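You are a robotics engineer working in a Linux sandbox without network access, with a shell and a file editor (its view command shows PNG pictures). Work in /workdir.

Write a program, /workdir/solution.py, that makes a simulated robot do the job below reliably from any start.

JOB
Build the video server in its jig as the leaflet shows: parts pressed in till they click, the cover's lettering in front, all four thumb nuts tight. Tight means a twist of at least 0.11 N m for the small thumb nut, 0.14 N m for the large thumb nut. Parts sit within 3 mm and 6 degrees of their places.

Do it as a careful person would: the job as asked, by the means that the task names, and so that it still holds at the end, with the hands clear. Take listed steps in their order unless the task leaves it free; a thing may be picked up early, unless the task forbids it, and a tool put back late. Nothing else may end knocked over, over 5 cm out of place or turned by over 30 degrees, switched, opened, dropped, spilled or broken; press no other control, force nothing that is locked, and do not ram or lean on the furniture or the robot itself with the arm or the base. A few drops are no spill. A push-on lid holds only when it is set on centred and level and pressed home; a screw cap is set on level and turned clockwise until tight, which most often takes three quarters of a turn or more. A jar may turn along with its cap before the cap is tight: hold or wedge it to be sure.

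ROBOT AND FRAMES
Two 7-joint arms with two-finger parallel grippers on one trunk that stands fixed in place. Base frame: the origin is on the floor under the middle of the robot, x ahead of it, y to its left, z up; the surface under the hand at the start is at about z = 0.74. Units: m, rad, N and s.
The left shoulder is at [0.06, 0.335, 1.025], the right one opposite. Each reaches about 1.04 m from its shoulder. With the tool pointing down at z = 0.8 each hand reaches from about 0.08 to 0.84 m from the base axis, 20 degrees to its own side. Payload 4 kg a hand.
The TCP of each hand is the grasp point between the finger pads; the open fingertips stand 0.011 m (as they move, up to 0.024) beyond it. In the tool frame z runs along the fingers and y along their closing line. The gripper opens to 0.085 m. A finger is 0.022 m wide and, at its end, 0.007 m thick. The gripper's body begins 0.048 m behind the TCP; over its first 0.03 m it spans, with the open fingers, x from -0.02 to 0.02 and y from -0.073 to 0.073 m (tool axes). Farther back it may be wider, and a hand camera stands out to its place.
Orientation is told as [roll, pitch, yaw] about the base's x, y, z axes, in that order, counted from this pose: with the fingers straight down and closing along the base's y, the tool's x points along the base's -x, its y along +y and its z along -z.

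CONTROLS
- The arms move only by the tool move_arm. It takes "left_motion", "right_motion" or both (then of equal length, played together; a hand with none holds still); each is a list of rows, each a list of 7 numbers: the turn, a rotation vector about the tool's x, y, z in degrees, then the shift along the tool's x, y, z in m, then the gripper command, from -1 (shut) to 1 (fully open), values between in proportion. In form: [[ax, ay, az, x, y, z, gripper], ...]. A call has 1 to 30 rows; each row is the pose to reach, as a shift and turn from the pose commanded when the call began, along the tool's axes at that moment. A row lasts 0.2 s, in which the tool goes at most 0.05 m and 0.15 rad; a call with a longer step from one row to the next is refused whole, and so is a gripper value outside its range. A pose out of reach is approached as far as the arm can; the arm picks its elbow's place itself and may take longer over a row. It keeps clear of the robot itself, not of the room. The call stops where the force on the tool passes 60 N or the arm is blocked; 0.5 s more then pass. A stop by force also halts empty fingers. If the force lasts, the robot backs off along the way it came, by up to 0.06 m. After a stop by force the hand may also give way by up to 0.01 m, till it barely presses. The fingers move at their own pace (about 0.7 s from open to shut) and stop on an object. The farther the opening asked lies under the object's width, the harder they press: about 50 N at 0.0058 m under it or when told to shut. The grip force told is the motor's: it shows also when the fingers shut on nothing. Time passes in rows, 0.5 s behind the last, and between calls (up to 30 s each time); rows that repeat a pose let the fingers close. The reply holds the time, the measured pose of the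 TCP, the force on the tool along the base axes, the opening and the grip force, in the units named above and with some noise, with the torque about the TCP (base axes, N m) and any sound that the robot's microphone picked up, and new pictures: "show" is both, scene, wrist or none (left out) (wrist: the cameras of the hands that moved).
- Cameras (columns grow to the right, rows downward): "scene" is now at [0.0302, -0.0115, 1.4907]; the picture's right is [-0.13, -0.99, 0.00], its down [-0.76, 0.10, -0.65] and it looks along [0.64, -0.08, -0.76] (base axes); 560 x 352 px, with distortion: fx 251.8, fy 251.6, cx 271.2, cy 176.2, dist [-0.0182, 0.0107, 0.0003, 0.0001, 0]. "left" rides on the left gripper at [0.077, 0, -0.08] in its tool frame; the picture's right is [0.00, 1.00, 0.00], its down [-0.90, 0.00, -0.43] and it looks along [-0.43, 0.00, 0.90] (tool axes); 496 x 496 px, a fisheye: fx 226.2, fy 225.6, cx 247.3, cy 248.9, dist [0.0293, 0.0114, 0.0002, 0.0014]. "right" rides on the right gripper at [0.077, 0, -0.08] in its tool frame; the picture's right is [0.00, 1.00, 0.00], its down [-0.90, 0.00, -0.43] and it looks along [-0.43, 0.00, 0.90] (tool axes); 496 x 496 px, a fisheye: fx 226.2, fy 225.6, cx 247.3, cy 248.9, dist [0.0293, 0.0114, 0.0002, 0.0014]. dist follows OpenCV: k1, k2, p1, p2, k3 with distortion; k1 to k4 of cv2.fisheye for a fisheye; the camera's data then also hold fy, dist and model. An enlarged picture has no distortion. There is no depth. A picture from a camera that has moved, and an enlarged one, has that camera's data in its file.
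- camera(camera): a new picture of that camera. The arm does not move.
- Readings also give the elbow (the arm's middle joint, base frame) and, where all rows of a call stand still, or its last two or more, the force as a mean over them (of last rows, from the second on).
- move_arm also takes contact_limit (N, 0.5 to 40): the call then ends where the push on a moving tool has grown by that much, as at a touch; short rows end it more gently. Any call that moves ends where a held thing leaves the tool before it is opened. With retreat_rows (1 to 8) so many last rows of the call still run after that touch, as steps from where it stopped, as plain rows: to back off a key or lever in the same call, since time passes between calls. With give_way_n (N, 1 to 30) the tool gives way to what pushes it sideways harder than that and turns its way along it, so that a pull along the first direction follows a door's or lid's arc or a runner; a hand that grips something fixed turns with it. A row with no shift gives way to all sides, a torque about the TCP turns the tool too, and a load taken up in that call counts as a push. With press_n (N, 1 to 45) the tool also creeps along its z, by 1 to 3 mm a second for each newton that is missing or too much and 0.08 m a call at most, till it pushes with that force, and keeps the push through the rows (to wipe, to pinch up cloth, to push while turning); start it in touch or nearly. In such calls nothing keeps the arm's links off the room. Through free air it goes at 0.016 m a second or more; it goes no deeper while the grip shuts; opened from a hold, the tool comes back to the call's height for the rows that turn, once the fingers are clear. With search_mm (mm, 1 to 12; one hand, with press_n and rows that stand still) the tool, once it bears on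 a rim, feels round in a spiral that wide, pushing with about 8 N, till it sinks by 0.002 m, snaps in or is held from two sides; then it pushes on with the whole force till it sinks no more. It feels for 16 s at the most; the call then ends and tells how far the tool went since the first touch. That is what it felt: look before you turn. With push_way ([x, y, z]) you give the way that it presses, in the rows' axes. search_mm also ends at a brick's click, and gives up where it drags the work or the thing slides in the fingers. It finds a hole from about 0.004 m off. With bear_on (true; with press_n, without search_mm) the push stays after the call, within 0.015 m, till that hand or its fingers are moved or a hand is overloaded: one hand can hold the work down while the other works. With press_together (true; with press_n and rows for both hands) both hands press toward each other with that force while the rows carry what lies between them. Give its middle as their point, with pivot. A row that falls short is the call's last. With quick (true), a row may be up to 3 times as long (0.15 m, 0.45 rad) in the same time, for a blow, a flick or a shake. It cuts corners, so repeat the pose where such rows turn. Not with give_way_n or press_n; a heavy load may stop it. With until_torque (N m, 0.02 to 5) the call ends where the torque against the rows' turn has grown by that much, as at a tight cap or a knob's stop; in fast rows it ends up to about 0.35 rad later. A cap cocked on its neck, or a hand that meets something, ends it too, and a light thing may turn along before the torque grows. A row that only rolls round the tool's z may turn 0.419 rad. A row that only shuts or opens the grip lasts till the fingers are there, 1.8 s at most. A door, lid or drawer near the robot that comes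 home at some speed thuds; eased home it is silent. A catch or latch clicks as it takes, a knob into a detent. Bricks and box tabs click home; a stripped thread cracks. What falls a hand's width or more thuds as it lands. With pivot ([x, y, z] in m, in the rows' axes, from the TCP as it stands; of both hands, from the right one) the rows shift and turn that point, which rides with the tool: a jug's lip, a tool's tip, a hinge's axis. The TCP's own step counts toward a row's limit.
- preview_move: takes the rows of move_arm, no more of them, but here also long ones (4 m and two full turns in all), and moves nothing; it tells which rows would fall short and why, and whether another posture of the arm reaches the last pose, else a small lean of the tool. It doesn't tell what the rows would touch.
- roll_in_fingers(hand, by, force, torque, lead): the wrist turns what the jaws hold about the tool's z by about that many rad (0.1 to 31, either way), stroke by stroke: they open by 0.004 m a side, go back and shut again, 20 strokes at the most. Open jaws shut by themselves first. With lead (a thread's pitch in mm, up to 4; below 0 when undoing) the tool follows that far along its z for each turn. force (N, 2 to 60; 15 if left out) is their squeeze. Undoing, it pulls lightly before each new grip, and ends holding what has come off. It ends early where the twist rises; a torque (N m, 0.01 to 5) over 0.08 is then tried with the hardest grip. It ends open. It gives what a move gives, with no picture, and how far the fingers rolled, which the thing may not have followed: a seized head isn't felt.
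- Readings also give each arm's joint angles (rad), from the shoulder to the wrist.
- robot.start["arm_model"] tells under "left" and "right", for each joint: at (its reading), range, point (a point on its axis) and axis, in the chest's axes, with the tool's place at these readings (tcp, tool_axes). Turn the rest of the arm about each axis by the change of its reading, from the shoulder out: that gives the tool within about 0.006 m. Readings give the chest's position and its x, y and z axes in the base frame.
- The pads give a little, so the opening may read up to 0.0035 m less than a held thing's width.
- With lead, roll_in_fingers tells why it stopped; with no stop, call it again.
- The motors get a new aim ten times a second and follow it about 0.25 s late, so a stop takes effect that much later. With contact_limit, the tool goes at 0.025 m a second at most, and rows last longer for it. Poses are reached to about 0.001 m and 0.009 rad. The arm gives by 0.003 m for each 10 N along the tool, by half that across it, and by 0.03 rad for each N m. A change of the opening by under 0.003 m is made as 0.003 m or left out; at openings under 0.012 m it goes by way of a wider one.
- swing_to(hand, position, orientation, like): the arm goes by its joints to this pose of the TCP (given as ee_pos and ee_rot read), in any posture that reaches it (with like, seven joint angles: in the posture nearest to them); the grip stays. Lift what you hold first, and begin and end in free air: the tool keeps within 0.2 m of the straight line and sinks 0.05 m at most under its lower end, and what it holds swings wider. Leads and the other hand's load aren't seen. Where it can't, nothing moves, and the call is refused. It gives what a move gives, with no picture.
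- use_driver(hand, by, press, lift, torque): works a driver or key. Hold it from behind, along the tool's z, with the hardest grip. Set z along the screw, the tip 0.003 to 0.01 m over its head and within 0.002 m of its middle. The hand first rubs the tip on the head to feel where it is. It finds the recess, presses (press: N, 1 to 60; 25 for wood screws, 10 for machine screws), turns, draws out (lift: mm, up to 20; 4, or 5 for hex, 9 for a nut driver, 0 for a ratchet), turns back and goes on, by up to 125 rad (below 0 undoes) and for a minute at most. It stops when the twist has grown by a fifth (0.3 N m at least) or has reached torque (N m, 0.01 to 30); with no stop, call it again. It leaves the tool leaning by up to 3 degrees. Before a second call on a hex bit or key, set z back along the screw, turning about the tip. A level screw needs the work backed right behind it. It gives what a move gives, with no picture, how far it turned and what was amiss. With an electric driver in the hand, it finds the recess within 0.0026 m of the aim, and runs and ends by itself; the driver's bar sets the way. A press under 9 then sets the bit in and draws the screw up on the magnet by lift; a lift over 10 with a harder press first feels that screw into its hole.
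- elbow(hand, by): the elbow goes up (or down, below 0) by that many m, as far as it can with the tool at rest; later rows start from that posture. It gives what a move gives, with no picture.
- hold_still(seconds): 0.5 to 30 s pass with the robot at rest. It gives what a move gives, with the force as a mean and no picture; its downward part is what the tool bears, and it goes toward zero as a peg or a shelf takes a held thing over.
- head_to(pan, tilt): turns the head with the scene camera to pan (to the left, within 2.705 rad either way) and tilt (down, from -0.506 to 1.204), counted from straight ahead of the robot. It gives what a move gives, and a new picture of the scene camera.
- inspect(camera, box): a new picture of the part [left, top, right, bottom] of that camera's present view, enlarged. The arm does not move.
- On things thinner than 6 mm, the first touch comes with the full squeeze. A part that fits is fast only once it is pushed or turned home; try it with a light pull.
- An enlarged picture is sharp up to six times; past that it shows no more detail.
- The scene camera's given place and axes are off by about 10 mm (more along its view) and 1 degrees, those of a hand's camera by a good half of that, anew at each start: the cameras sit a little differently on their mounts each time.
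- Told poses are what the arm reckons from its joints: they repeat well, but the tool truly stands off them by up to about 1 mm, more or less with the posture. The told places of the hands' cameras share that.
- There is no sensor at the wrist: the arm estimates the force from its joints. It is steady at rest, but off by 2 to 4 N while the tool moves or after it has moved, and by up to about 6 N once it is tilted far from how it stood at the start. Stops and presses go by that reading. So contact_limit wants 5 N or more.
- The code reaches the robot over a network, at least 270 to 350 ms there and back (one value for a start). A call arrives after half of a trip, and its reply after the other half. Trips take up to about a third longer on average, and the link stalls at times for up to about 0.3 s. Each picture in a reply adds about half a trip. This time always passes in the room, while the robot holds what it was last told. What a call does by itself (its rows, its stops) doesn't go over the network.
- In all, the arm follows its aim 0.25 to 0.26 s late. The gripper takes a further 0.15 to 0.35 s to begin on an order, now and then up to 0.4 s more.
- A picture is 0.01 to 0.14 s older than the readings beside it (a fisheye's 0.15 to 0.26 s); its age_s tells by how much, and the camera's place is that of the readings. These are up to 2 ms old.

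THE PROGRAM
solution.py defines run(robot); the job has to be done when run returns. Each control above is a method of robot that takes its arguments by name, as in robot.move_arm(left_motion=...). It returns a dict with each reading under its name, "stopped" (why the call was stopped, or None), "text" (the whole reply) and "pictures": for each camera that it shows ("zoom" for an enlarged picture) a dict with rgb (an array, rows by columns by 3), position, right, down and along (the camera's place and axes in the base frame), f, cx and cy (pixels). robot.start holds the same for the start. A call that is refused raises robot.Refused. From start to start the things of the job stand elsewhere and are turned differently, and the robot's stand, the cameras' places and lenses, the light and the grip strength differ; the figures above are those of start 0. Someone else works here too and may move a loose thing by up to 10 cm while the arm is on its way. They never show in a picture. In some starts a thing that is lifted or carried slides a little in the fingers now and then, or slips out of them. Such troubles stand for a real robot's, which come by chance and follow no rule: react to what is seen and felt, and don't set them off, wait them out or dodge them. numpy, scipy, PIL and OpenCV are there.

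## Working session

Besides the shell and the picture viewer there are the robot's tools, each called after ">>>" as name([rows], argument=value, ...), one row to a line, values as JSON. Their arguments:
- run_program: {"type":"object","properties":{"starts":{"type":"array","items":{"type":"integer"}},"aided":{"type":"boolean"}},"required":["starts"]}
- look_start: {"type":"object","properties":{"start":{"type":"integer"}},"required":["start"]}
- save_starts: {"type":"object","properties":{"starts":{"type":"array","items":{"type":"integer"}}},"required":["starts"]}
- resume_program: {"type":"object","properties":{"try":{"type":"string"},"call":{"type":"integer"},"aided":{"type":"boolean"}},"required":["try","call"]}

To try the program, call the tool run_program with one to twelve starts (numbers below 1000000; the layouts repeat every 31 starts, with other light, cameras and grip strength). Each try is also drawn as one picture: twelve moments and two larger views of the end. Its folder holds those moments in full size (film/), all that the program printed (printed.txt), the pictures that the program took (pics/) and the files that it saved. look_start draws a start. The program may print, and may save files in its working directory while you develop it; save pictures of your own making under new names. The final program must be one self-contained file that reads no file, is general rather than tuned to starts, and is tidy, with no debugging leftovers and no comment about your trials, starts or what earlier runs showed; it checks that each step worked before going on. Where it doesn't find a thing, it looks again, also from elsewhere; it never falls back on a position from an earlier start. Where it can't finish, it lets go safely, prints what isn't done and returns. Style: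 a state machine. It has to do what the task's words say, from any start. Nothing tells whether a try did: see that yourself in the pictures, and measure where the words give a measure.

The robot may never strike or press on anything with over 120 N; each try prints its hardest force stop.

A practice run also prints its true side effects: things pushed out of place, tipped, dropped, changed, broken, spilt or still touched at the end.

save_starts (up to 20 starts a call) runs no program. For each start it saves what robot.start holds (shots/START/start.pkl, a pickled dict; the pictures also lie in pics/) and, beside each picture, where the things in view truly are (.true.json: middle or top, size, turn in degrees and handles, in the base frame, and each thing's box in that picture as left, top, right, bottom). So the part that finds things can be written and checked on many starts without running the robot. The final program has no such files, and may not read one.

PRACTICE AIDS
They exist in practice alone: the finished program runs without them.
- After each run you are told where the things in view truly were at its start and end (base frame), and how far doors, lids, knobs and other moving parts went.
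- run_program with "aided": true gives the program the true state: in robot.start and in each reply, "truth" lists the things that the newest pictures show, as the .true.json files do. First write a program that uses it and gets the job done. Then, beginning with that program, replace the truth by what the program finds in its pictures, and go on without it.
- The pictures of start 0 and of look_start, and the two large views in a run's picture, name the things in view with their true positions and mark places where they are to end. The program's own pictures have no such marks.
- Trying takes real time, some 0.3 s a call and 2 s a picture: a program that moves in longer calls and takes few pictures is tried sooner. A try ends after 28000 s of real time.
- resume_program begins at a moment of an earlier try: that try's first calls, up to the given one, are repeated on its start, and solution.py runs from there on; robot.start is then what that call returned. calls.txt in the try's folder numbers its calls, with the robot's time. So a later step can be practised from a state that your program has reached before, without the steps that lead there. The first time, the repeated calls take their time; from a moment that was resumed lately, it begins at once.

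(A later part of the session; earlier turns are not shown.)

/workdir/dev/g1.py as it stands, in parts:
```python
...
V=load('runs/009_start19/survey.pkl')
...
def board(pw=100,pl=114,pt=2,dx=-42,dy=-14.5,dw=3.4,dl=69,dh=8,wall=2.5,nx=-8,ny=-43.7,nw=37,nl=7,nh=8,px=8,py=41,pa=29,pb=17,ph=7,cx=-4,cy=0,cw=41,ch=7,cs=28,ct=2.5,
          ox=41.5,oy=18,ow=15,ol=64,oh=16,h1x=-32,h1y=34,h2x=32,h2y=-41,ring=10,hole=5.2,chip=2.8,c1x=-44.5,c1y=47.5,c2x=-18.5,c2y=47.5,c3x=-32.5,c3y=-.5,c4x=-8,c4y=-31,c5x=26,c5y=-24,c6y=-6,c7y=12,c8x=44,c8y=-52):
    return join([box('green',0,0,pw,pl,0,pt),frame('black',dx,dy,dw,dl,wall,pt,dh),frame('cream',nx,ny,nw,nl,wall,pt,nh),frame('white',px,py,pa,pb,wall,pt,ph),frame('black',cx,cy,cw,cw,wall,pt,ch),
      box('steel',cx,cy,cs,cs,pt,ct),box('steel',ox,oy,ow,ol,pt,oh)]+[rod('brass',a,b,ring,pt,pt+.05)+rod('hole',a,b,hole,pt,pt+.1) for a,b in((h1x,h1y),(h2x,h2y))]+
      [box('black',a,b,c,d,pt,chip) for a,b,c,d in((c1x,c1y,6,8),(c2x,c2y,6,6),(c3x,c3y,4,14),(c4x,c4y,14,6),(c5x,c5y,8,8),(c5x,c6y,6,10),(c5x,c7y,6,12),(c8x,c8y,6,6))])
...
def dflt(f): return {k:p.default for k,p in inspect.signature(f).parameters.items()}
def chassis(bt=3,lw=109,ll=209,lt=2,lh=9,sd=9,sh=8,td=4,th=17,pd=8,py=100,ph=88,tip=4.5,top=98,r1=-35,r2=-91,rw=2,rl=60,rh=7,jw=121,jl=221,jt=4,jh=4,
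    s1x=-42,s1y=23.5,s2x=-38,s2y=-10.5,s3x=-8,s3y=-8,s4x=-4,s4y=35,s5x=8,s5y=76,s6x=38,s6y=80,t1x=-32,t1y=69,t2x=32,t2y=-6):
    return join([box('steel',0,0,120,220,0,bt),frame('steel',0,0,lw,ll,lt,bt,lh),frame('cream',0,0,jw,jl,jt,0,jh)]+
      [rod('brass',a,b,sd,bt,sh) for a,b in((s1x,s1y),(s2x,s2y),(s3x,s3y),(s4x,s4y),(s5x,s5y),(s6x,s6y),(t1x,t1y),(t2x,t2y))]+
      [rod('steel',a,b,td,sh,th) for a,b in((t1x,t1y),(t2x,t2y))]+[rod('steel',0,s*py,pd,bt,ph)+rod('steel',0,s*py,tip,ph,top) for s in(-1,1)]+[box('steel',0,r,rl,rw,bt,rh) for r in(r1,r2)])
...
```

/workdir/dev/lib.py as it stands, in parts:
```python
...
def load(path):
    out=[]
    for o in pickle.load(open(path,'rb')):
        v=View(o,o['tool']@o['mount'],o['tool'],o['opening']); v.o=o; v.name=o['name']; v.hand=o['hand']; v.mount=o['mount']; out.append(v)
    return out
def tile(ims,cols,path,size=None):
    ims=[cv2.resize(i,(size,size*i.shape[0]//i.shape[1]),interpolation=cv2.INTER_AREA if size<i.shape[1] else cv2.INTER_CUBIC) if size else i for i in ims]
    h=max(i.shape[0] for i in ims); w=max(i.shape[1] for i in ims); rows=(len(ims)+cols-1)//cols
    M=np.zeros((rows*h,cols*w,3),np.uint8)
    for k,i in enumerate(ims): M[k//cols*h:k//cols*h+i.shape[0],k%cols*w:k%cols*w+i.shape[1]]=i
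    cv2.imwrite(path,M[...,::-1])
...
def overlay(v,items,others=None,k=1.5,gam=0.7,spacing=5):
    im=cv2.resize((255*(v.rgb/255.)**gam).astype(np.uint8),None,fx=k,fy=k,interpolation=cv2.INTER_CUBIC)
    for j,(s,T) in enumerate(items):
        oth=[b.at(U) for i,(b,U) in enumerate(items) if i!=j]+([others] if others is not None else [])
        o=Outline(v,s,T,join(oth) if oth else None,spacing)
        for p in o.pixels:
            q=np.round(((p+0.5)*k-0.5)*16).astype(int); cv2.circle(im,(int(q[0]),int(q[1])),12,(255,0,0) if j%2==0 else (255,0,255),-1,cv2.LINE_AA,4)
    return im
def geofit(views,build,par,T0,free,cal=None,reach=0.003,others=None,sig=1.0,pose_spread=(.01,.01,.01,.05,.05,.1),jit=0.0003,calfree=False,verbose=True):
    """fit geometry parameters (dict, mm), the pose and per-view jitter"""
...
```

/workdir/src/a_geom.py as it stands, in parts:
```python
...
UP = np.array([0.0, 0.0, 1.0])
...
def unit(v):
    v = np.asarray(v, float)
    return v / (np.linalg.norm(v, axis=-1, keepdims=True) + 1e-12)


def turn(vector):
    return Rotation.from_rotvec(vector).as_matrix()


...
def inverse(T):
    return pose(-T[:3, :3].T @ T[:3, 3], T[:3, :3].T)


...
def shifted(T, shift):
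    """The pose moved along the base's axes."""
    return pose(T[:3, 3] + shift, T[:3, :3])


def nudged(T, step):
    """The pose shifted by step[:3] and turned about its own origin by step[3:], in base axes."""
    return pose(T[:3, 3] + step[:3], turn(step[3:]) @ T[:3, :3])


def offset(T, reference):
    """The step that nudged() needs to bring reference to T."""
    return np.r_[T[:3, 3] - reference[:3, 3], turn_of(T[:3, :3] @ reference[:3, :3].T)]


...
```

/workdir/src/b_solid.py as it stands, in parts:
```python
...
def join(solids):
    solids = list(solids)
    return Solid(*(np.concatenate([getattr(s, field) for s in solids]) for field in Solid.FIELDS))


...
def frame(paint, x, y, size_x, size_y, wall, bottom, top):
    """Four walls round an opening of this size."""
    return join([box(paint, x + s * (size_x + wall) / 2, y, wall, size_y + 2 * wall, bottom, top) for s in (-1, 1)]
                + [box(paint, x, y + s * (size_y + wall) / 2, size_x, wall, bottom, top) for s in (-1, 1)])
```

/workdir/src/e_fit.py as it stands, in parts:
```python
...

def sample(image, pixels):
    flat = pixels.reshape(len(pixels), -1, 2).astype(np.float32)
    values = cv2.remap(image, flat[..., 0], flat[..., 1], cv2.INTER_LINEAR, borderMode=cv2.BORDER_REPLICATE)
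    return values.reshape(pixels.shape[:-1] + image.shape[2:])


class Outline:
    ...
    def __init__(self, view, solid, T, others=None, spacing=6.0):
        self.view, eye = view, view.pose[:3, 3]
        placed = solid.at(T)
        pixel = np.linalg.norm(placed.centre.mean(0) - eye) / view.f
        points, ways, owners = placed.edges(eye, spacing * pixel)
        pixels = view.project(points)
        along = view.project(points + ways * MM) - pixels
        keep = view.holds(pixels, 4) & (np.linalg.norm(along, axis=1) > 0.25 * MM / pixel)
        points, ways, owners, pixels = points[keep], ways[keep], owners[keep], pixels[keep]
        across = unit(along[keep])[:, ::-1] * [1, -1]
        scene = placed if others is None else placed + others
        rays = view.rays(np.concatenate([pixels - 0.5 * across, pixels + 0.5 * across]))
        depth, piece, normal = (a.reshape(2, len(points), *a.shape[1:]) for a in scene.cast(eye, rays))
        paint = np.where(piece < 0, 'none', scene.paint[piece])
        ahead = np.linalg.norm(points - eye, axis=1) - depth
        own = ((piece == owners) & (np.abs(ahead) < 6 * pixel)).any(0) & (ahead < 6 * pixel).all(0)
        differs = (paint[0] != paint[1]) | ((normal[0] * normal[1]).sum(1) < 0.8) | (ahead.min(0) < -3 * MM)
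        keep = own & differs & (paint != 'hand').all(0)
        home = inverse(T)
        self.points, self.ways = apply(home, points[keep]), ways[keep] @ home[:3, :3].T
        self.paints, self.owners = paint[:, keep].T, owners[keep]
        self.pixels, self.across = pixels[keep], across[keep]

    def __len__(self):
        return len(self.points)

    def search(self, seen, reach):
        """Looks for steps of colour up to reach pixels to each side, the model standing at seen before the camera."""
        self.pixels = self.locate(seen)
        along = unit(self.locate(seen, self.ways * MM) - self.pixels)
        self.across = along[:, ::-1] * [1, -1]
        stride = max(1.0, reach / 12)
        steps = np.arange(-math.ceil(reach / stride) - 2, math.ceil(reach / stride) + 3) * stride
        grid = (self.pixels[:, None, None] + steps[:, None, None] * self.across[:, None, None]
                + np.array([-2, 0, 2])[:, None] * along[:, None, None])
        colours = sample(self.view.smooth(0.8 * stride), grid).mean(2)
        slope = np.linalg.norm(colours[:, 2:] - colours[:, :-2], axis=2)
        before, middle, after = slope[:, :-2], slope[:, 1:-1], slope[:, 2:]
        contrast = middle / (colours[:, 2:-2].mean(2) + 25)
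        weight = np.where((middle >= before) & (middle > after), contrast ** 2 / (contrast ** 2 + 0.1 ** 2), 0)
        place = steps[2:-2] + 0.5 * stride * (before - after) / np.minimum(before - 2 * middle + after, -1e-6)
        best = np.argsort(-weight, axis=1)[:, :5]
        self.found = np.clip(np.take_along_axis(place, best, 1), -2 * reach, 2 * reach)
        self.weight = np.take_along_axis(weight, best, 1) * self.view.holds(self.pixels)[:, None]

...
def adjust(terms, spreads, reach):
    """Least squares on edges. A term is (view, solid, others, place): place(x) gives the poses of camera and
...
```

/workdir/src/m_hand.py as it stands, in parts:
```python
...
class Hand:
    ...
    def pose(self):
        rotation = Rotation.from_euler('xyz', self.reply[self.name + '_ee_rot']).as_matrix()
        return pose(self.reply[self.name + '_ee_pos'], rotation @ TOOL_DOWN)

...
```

View /workdir/v/a.png

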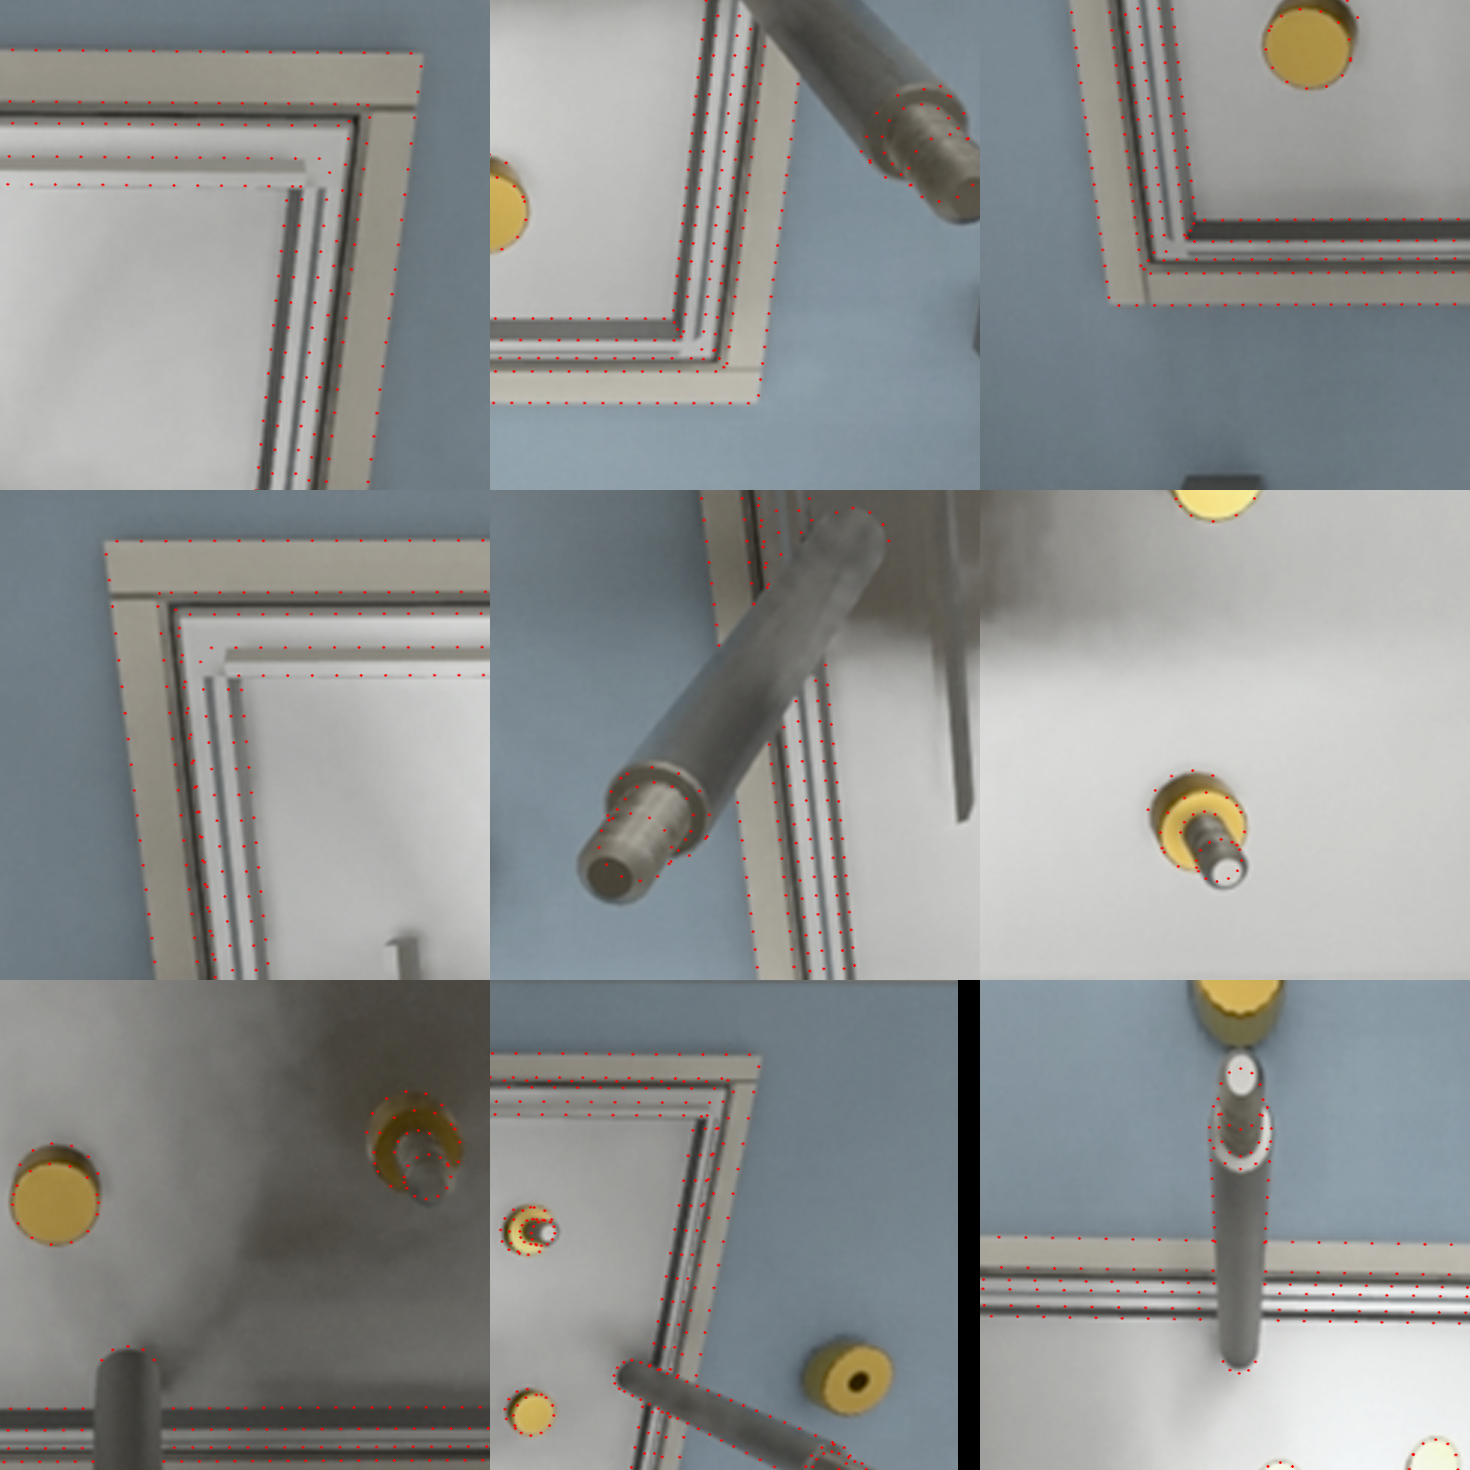

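```bash
cd /workdir; python3 - <<'E'
s=open('/workdir/src/e_fit.py').read()
s=s.replace("keep = own & differs & (paint != 'hand').all(0)","keep = own & differs & (paint != 'hand').all(0) & (placed.paint[owners] != 'plain')")
open('/workdir/src/e_fit.py','w').write(s)
E
cat > dev/g2.py <<'E'
from g1 import *
p=dflt(chassis); p.update(s1y=25,s2y=-10,t1y=70,bt=2,sh=9.5,th=21,ph=86.5,sd=9.5,pd=7.2,tip=5,td=4.5,jw=122,jl=222,jt=5,jh=3,lw=109,ll=209,lt=2.5,lh=8,r1=-34.8,r2=-91,rh=8)
D=np.load('dev/D19r.npy'); v=V[0]
D=inverse(v.tool@v.mount)@shifted(v.tool@v.mount@D,[0,0,-0.0053])
fr=[k for k in p if not(k[0] in 'st' and k[1].isdigit()) and k not in('py','sh')]
for it in range(2):
    p,T,D,x=geofit(V[:12],chassis,p,pose([0.58,-0.07,0.748]),fr,D,calfree=it>0,pose_spread=(.01,.01,1e-5,.003,.003,.1),sig=.5,reach=0.001)
    print(offset(D,np.eye(4))); 
print(x[12:].reshape(-1,3).T*1000)
np.save('dev/D19r2.npy',D)
ims=[]
for i,(u,v_) in ((4,(330,0)),(4,(330,290)),(8,(0,230)),(8,(330,230)),(9,(170,100)),(11,(160,200))):
    ims.append(overlay(V[i],[(chassis(**p),T)],k=3,spacing=7)[v_*3:v_*3+490,u*3:u*3+490])
tile(ims,3,'v/a.png')
p=dflt(board); p.update(pt=1.6,dy=-14,dl=68.7,dh=8.1,ny=-43,nw=36.7,nl=6.6,nh=8.1,ph=6.6,ch=8,ct=3.5,ox=42,ow=16,oh=15.6,h1y=35,chip=2.4,c1x=-44,c1y=48,c2x=-18,c2y=48,c3x=-32,c3y=0)
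p,T,_,x=geofit(V[12:16],board,p,pose([0.73,-0.04,0.758]),[],D,sig=1)
def sink(w=40,base=4,top=20,ft=1.6,n=12,pp=16,pd=3.6,pt=25):
    return join([box('steel',0,0,w,w,0,base)]+[box('steel',0,y,w,ft,base,top) for y in np.linspace(-(w-ft)/2,(w-ft)/2,n)]+[rod('steel',a*pp,b*pp,pd,top-2,pt) for a in(-1,1) for b in(-1,1)])
p=dflt(sink); p,T,_,x=geofit(V[16:20],sink,p,pose([0.78,-0.139,0.748],turn(UP*np.radians(-13))),[k for k in p if k!='n'],D,sig=1,pose_spread=(.01,.01,.0003,.003,.003,.1),reach=0.001)
ims=[overlay(V[i],[(sink(**p),T)],k=1,spacing=6) for i in (16,17)]
def cage(l=107,w=52,h=30,sl=102,sw=17,sy=15,fl=2):
    wall=w/2-sy-sw/2; ew=(l-sl)/2
    return join([box('teal',0,0,l,w,0,fl),box('teal',0,0,l,2*sy-sw,fl,h)]+[box('teal',0,s*(w-wall)/2,l,wall,fl,h)+box('teal',s*(l-ew)/2,0,ew,w,fl,h) for s in(-1,1)])
p=dflt(cage); p,T,_,x=geofit(V[20:24],cage,p,pose([0.73,-0.25,0.748]),list(p),D,sig=1,pose_spread=(.01,.01,.0003,.003,.003,.1),reach=0.001)
ims+=[overlay(V[i],[(cage(**p),T)],k=1,spacing=6) for i in (21,)]
def disks(l=100,w=15,h=70,bl=60,hl=102,hw=17,ht=2.5,hh=6):
    return join([box('steel',0,s*30,l,w,0,h)+box('black',0,s*30,bl,w,h,h+.1)+frame('cream',0,s*30,hl,hw,ht,0,hh) for s in(-1,1)])
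p=dflt(disks); p,T,_,x=geofit(V[24:28],disks,p,pose([0.735,-0.36,0.748]),list(p),D,sig=1,pose_spread=(.01,.01,.0003,.003,.003,.1),reach=0.001)
ims+=[overlay(V[i],[(disks(**p),T)],k=1,spacing=6) for i in (25,)]
def fan(w=40,h=10,ring=36,hub=12,hp=16,hd=4.5):
    return join([box('black',0,0,w,w,0,h),rod('hole',0,0,ring,h,h+.05),rod('cream',0,0,hub,h,h+.1)]+[rod('hole',a*hp,b*hp,hd,h,h+.05) for a in(-1,1) for b in(-1,1)])
p=dflt(fan); p,T,_,x=geofit(V[28:32],fan,p,pose([0.568,-0.351,0.748],turn(UP*np.radians(-31))),list(p),D,sig=1,pose_spread=(.01,.01,.0003,.003,.003,.1),reach=0.002)
ims+=[overlay(V[i],[(fan(**p),T)],k=1,spacing=6) for i in (28,)]
def nut(d=18,h=12,hd=5): return rod('steel',0,0,d,0,h)+rod('hole',0,0,hd,h,h+.05)
p=dflt(nut); p,T,_,x=geofit(V[32:34],nut,p,pose([0.617,-0.226,0.748]),list(p),D,sig=1,pose_spread=(.01,.01,.0003,.003,.003,.001),reach=0.002)
ims+=[overlay(V[i],[(nut(**p),T)],k=1,spacing=6) for i in (32,)]
tile(ims,3,'v/b.png')
E
python3 dev/g2.py
```

```text
score 0.772 pos [ 0.58   -0.0698  0.748 ] rot [0.0258 0.1047 0.0024] jit 2.94
{'bt': 4.82, 'lw': 108.98, 'll': 209.06, 'lt': 2.35, 'lh': 10.89, 'sd': 9.84, 'td': 5.08, 'th': 22.76, 'pd': 7.22, 'ph': 88.91, 'tip': 4.96, 'top': 98.83, 'r1': -34.85, 'r2': -90.68, 'rw': 1.52, 'rl': 60.57, 'rh': 11.85, 'jw': 123.12, 'jl': 223.26, 'jt': 4.45, 'jh': 5.18}
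[0.0005 0.0102 0.002  0.0065 0.011  0.0003]
score 0.782 pos [ 0.58  -0.07   0.748] rot [0.0136 0.0883 0.0431] jit 0.88
{'bt': 7.19, 'lw': 109.14, 'll': 209.07, 'lt': 2.39, 'lh': 13.1, 'sd': 10.0, 'td': 5.4, 'th': 23.21, 'pd': 7.22, 'ph': 91.09, 'tip': 4.84, 'top': 100.62, 'r1': -34.88, 'r2': -89.34, 'rw': 0.16, 'rl': 60.82, 'rh': 16.5, 'jw': 123.79, 'jl': 223.77, 'jt': 4.38, 'jh': 6.89}
[ 0.0006  0.0121 -0.0026  0.0053  0.0115 -0.0002]
[[ 0.2745  0.0248 -0.3604 -0.0534 -0.2408 -0.1091  0.1663  0.235  -0.4118  0.0082  0.3567  0.1101]
 [-0.1127 -0.4075 -0.0075  0.1013 -0.4158 -0.0885  0.1729  0.0172  0.8768  0.056  -0.1899 -0.0022]
 [-0.1198 -0.546  -0.6557 -0.6204  0.3674  0.3337 -0.0335  0.4453  0.3386  0.1706 -0.0312  0.3634]]
score 0.74 pos [ 0.7293 -0.0403  0.7629] rot [-0.1257  0.1018  0.0359] jit 0.58
{}
score 0.473 pos [ 0.7795 -0.1393  0.7481] rot [ -0.8385   0.2702 -12.6357] jit 0.94
{'w': 40.14, 'base': 1.32, 'top': 20.98, 'ft': 1.82, 'pp': 15.83, 'pd': 3.2, 'pt': 24.92}
score 0.753 pos [ 0.7301 -0.25    0.7488] rot [-0.0023  0.1435  0.0271] jit 0.71
{'l': 109.09, 'w': 52.65, 'h': 30.45, 'sl': 102.51, 'sw': 16.1, 'sy': 15.23, 'fl': 5.3}
score 0.663 pos [ 0.7349 -0.3601  0.7501] rot [-0.166  -0.0581  0.0588] jit 2.07
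{'l': 100.49, 'w': 15.52, 'h': 70.47, 'bl': 60.7, 'hl': 103.43, 'hw': 17.35, 'ht': 2.33, 'hh': 1.63}
score 0.493 pos [ 0.5681 -0.3503  0.7496] rot [ -0.5098   0.0038 -31.0939] jit 4.01
{'w': 39.94, 'h': 8.88, 'ring': 35.08, 'hub': 12.2, 'hp': 16.06, 'hd': 4.51}
score 0.722 pos [ 0.6183 -0.2267  0.7493] rot [-0.0189  0.0175  0.    ] jit 1.22
{'d': 19.36, 'h': 11.42, 'hd': 5.2}
```

View /workdir/v/a.png

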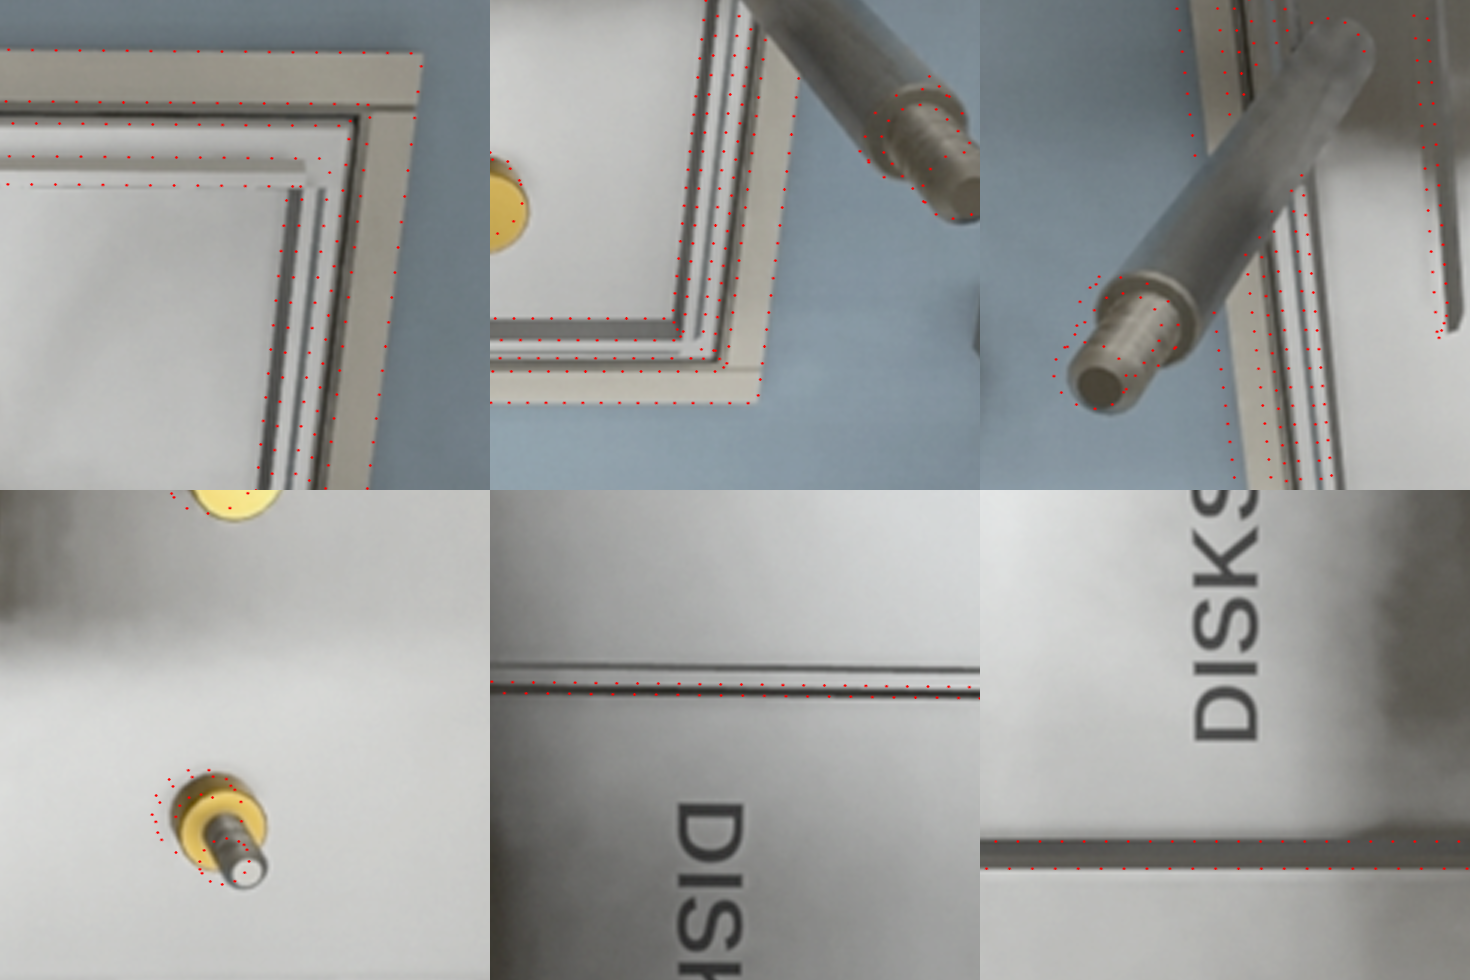

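View /workdir/v/b.png

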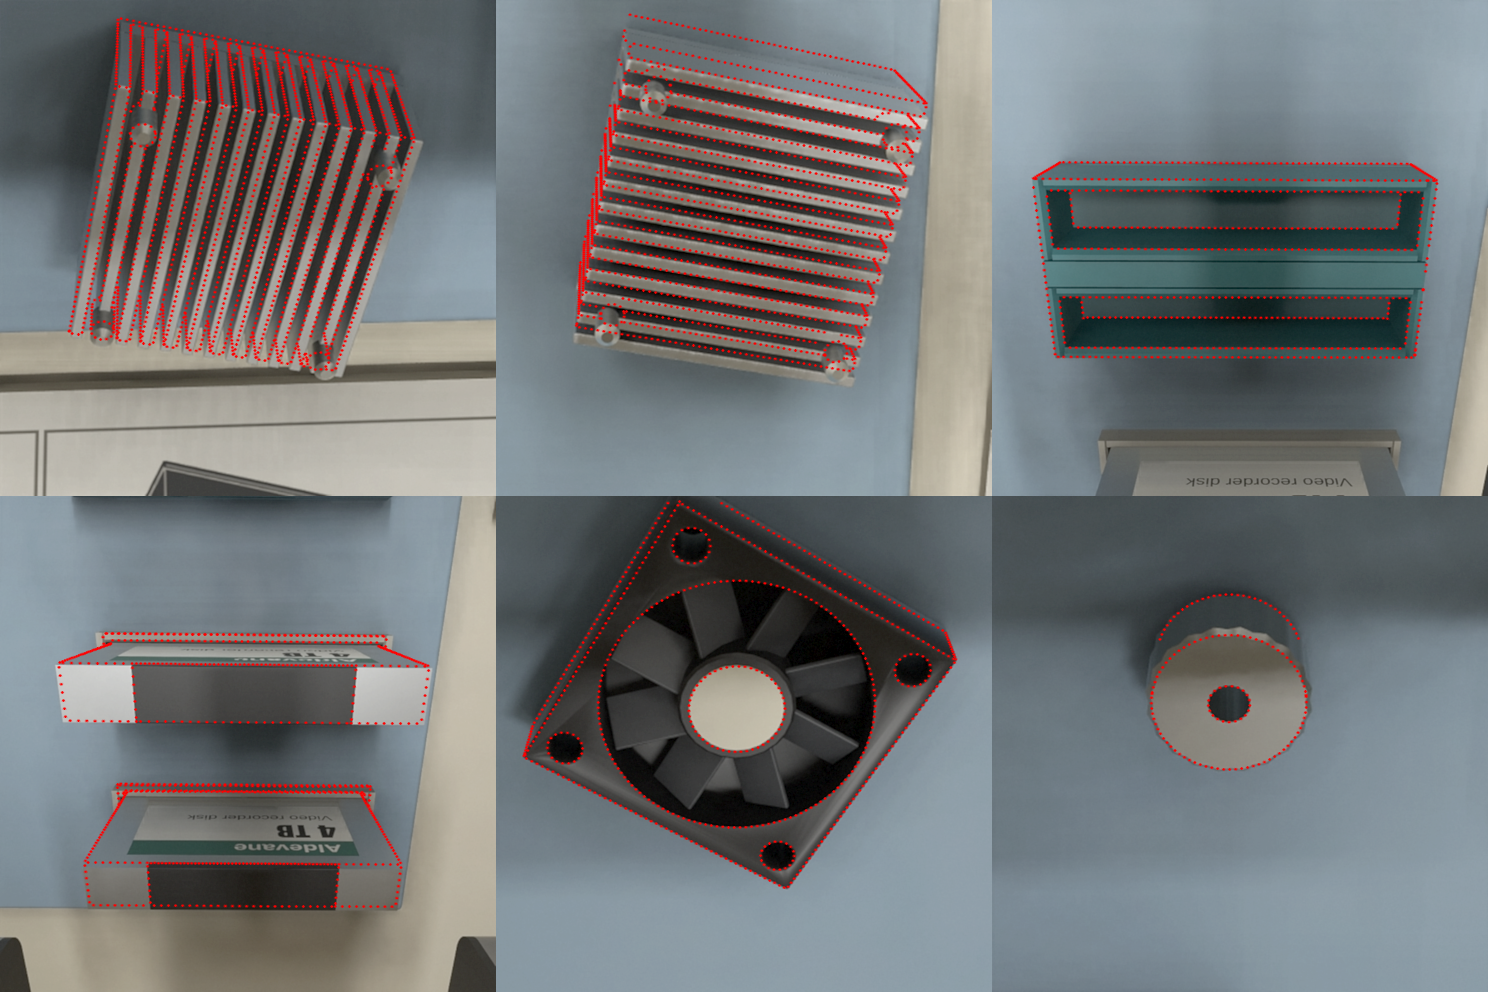

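```bash
cd /workdir; python3 - <<'E'
s=open('/workdir/src/e_fit.py').read()
s=s.replace("""def sample(image""","""COLOURS = dict(mat=(115, 140, 165), table=(205, 190, 160), green=(55, 120, 70), black=(50, 48, 48), hole=(12, 12, 12),
               cream=(190, 180, 160), white=(215, 210, 205), brass=(200, 160, 60), yellow=(225, 175, 50),
               blue=(55, 80, 150), teal=(45, 105, 105), steel=(150, 147, 140))
TINT_FIRST = np.eye(3) - 0.75 / 3


def expected_step(a, b):
    \"\"\"Which way the colour changes from paint a to paint b; zero where gloss leaves that open.\"\"\"
    if a == b or a not in COLOURS or b not in COLOURS:
        return np.zeros(3)
    if 'steel' in (a, b) and not {a, b} & {'hole', 'brass', 'green', 'teal'}:
        return np.zeros(3)
    return unit(np.subtract(COLOURS[b], COLOURS[a]) @ TINT_FIRST)


def sample(image""")
s=s.replace("""        self.pixels, self.across = pixels[keep], across[keep]
""","""        self.pixels, self.across = pixels[keep], across[keep]
        pairs, which = np.unique(self.paints, axis=0, return_inverse=True)
        self.expected = np.array([expected_step(a, b) for a, b in pairs]).reshape(-1, 3)[which.ravel()]
""")
s=s.replace("""        slope = np.linalg.norm(colours[:, 2:] - colours[:, :-2], axis=2)
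""","""        change = colours[:, 2:] - colours[:, :-2]
        slope = np.linalg.norm(change, axis=2)
""")
s=s.replace("""        place = steps[2:-2]""","""        weight *= np.clip(1 + 2.5 * (unit(change[:, 1:-1] @ TINT_FIRST) * self.expected[:, None]).sum(2), 0.05, 1)
        place = steps[2:-2]""")
open('/workdir/src/e_fit.py','w').write(s)
E
cat > dev/g2.py <<'E'
from g1 import *
MAT=box('mat',655,-70,310,740,740,748)
D=np.load('dev/D19r.npy'); v=V[0]
D=inverse(v.tool@v.mount)@shifted(v.tool@v.mount@D,[0,0,-0.0053])
def chassis(bt=2,lw=109,ll=209,lt=2.4,lh=8,sd=9.5,sh=9.5,td=4.4,th=21,pd=7.2,py=100,ph=86.5,tip=5,top=98,r1=-35,r2=-91,rw=2,rl=60,rh=6,jw=123,jl=223,jt=4.4,jh=2,rod_=rod):
    return join([box('plain',0,0,120,220,-3,bt),frame('steel',0,0,lw,ll,lt,bt,lh),frame('cream',0,0,jw,jl,jt,-5,jh)]+
      [rod('brass',a,b,sd,bt,sh) for a,b in((-42,25),(-38,-10),(-8,-8),(-4,35),(8,76),(38,80),(-32,70),(32,-6))]+
      [rod('steel',a,b,td,sh,th) for a,b in((-32,70),(32,-6))]+[rod('steel',0,s*py,pd,bt,ph)+rod('steel',0,s*py,tip,ph,top) for s in(-1,1)]+[box('steel',0,r,rl,rw,bt,rh) for r in(r1,r2)])
p=dflt(board); p.update(pt=1.6,dy=-14,dl=68.7,dh=8.1,ny=-43,nw=36.7,nl=6.6,nh=8.1,ph=6.6,ch=8,ct=3.5,ox=42,ow=16,oh=15.6,h1y=35,chip=2.4,c1x=-44,c1y=48,c2x=-18,c2y=48,c3x=-32,c3y=0)
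pb=p
pc=dflt(chassis); del pc['rod_']
sp=np.r_[[.003,.003,1e-5,1e-4,1e-4,.02]*2,[.01]*6,[.0004]*48]
pl=lambda i,k,T0:(lambda x:(shifted(V[i].tool@V[i].mount@nudged(D,x[12:18]),x[18+3*i:21+3*i]),nudged(T0,x[k:k+6])))
ch=chassis(**pc); ch=ch[(ch.paint=='brass')|(ch.paint=='plain')]
C=pose([0.58,-0.07,0.748]); B=pose([0.73,-0.04,0.758])
x,sc=adjust([(V[i],ch,MAT,pl(i,0,C)) for i in range(12)]+[(V[i],board(**pb),MAT,pl(i,6,B)) for i in range(12,16)],sp,0.004)
print(sc,x[:12]*1000,'\n',x[18:].reshape(-1,3).T*1000); D=nudged(D,x[12:18]); print(offset(D,np.eye(4))); np.save('dev/D19r2.npy',D)
for it in range(2):
    pc,T,_,x=geofit(V[:12],chassis,pc,C,[k for k in pc if k!='py'],D,pose_spread=(.01,.01,1e-5,.003,.003,.1),sig=1,reach=0.0015)
ims=[]
for i,(u,v_) in ((4,(330,0)),(8,(0,230)),(8,(330,230))):
    ims.append(overlay(V[i],[(chassis(**pc),T)],k=3,spacing=7)[v_*3:v_*3+490,u*3:u*3+490])
def sink(w=40,top=20,gap_=1.7,span=17.4,pp=16,pd=3.6,pt=25,base=3):
    ys=np.linspace(-span,span,11)
    return join([box('steel',0,0,w,w,0,top)]+[box('hole',0,y,w+.1,gap_,base,top+.05) for y in ys]+[rod('steel',a*pp,b*pp,pd,top,pt) for a in(-1,1) for b in(-1,1)])
K=dict(sig=1,pose_spread=(.01,.01,.0003,.003,.003,.1),reach=0.0015,others=MAT)
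p=dflt(sink); p,T,_,x=geofit(V[16:20],sink,p,pose([0.78,-0.139,0.748],turn(UP*np.radians(-13))),list(p),D,**K)
ims+=[overlay(V[i],[(sink(**p),T)],k=1,spacing=6) for i in (16,17)]
def cage(l=107,w=52,h=30,sl=101,sw=16,sy=15,fl=2):
    wall=w/2-sy-sw/2; ew=(l-sl)/2
    return join([box('teal',0,0,l,w,0,fl),box('teal',0,0,l,2*sy-sw,fl,h)]+[box('teal',0,s*(w-wall)/2,l,wall,fl,h)+box('teal',s*(l-ew)/2,0,ew,w,fl,h) for s in(-1,1)])
p=dflt(cage); p,T,_,x=geofit(V[20:24],cage,p,pose([0.73,-0.25,0.748]),list(p),D,**K)
def disks(l=100,w=15,h=70,bl=60,hl=102,hw=17,ht=2.5,hh=6):
    return join([box('steel',0,s*30,l,w,0,h)+box('black',0,s*30,bl,w,h,h+.1)+frame('cream',0,s*30,hl,hw,ht,0,hh) for s in(-1,1)])
p=dflt(disks); p,T,_,x=geofit(V[24:28],disks,p,pose([0.735,-0.36,0.748]),list(p),D,**K)
ims+=[overlay(V[i],[(disks(**p),T)],k=1,spacing=6) for i in (25,)]
def fan(w=40,h=10,ring=35,hub=12,hp=16,hd=4.5):
    return join([box('black',0,0,w,w,0,h),rod('hole',0,0,ring,h,h+.05),rod('cream',0,0,hub,h,h+.1)]+[rod('hole',a*hp,b*hp,hd,h,h+.05) for a in(-1,1) for b in(-1,1)])
p=dflt(fan); p,T,_,x=geofit(V[28:32],fan,p,pose([0.568,-0.351,0.748],turn(UP*np.radians(-31))),list(p),D,**K)
def nut(d=18,h=12,hd=5): return rod('steel',0,0,d,0,h)+rod('hole',0,0,hd,h,h+.05)
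p=dflt(nut); p,T,_,x=geofit(V[32:34],nut,p,pose([0.617,-0.226,0.748]),list(p),D,**K)
tile(ims,3,'v/a.png')
tile([V[i].rgb for i in (36,37,40,41,46,47,50,51,52,53,55,59)],4,'v/b.png',380)
E
python3 dev/g2.py
```

```text
0.7303354556922257 [ 0.0311  0.1913  0.0013  0.0041 -0.0032 -0.1435 -0.0811 -0.041  -0.0013 -0.0027  0.003   0.0996] 
 [[ 0.1209 -0.1147 -0.1204 -0.2619 -0.1076  0.0455  0.1922  0.1276 -0.28    0.1964  0.2998 -0.0986 -0.1021  0.1261  0.138  -0.1606]
 [ 0.1511 -0.2198 -0.1029  0.0904 -0.197   0.0314  0.1991  0.2558 -0.2866 -0.0284 -0.076   0.1795 -0.1494 -0.0442  0.1563  0.0381]
 [ 0.0341 -0.2518 -0.081  -0.0543 -0.102  -0.2787 -0.4024 -0.3454 -0.1851 -0.2698 -0.2106 -0.009   0.5713  0.3975  0.6677  0.5214]]
[0.0004 0.0099 0.0027 0.005  0.0116 0.0006]
score 0.797 pos [ 0.58   -0.0699  0.748 ] rot [0.0298 0.0848 0.0014] jit 0.6
{'bt': 2.39, 'lw': 108.58, 'll': 208.4, 'lt': 2.36, 'lh': 8.35, 'sd': 9.52, 'sh': 9.4, 'td': 4.96, 'th': 20.36, 'pd': 7.24, 'ph': 85.59, 'tip': 4.95, 'top': 95.88, 'r1': -34.73, 'r2': -90.45, 'rw': 1.49, 'rl': 60.46, 'rh': 8.95, 'jw': 123.11, 'jl': 222.98, 'jt': 4.35, 'jh': 2.18}
score 0.797 pos [ 0.58   -0.0699  0.748 ] rot [0.0254 0.0841 0.0011] jit 0.59
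{'bt': 2.43, 'lw': 108.55, 'll': 208.39, 'lt': 2.36, 'lh': 8.39, 'sd': 9.52, 'sh': 9.41, 'td': 4.97, 'th': 20.32, 'pd': 7.24, 'ph': 85.62, 'tip': 4.97, 'top': 95.81, 'r1': -34.77, 'r2': -90.43, 'rw': 1.53, 'rl': 60.4, 'rh': 9.24, 'jw': 123.09, 'jl': 222.97, 'jt': 4.35, 'jh': 2.22}
score 0.4 pos [ 0.7798 -0.1389  0.7481] rot [ -0.0314   0.0686 -12.6007] jit 0.36
{'w': 39.81, 'top': 19.41, 'gap_': 1.59, 'span': 17.73, 'pp': 15.98, 'pd': 3.25, 'pt': 23.64, 'base': 3.41}
score 0.741 pos [ 0.7301 -0.25    0.7479] rot [-0.0047  0.1422 -0.0128] jit 0.18
{'l': 107.0, 'w': 51.65, 'h': 29.36, 'sl': 100.54, 'sw': 15.79, 'sy': 14.93, 'fl': 4.72}
score 0.741 pos [ 0.7348 -0.3601  0.7484] rot [-0.1561  0.1468  0.0034] jit 0.59
{'l': 99.95, 'w': 15.17, 'h': 69.03, 'bl': 59.83, 'hl': 103.45, 'hw': 18.6, 'ht': 2.41, 'hh': 7.13}
score 0.803 pos [ 0.5678 -0.3509  0.7489] rot [ -0.0556   0.0558 -30.9265] jit 0.62
{'w': 39.84, 'h': 8.25, 'ring': 34.84, 'hub': 12.01, 'hp': 16.04, 'hd': 4.48}
score 0.724 pos [ 0.6172 -0.2259  0.7483] rot [0.0449 0.0583 0.5167] jit 0.29
{'d': 18.87, 'h': 11.05, 'hd': 5.06}
```

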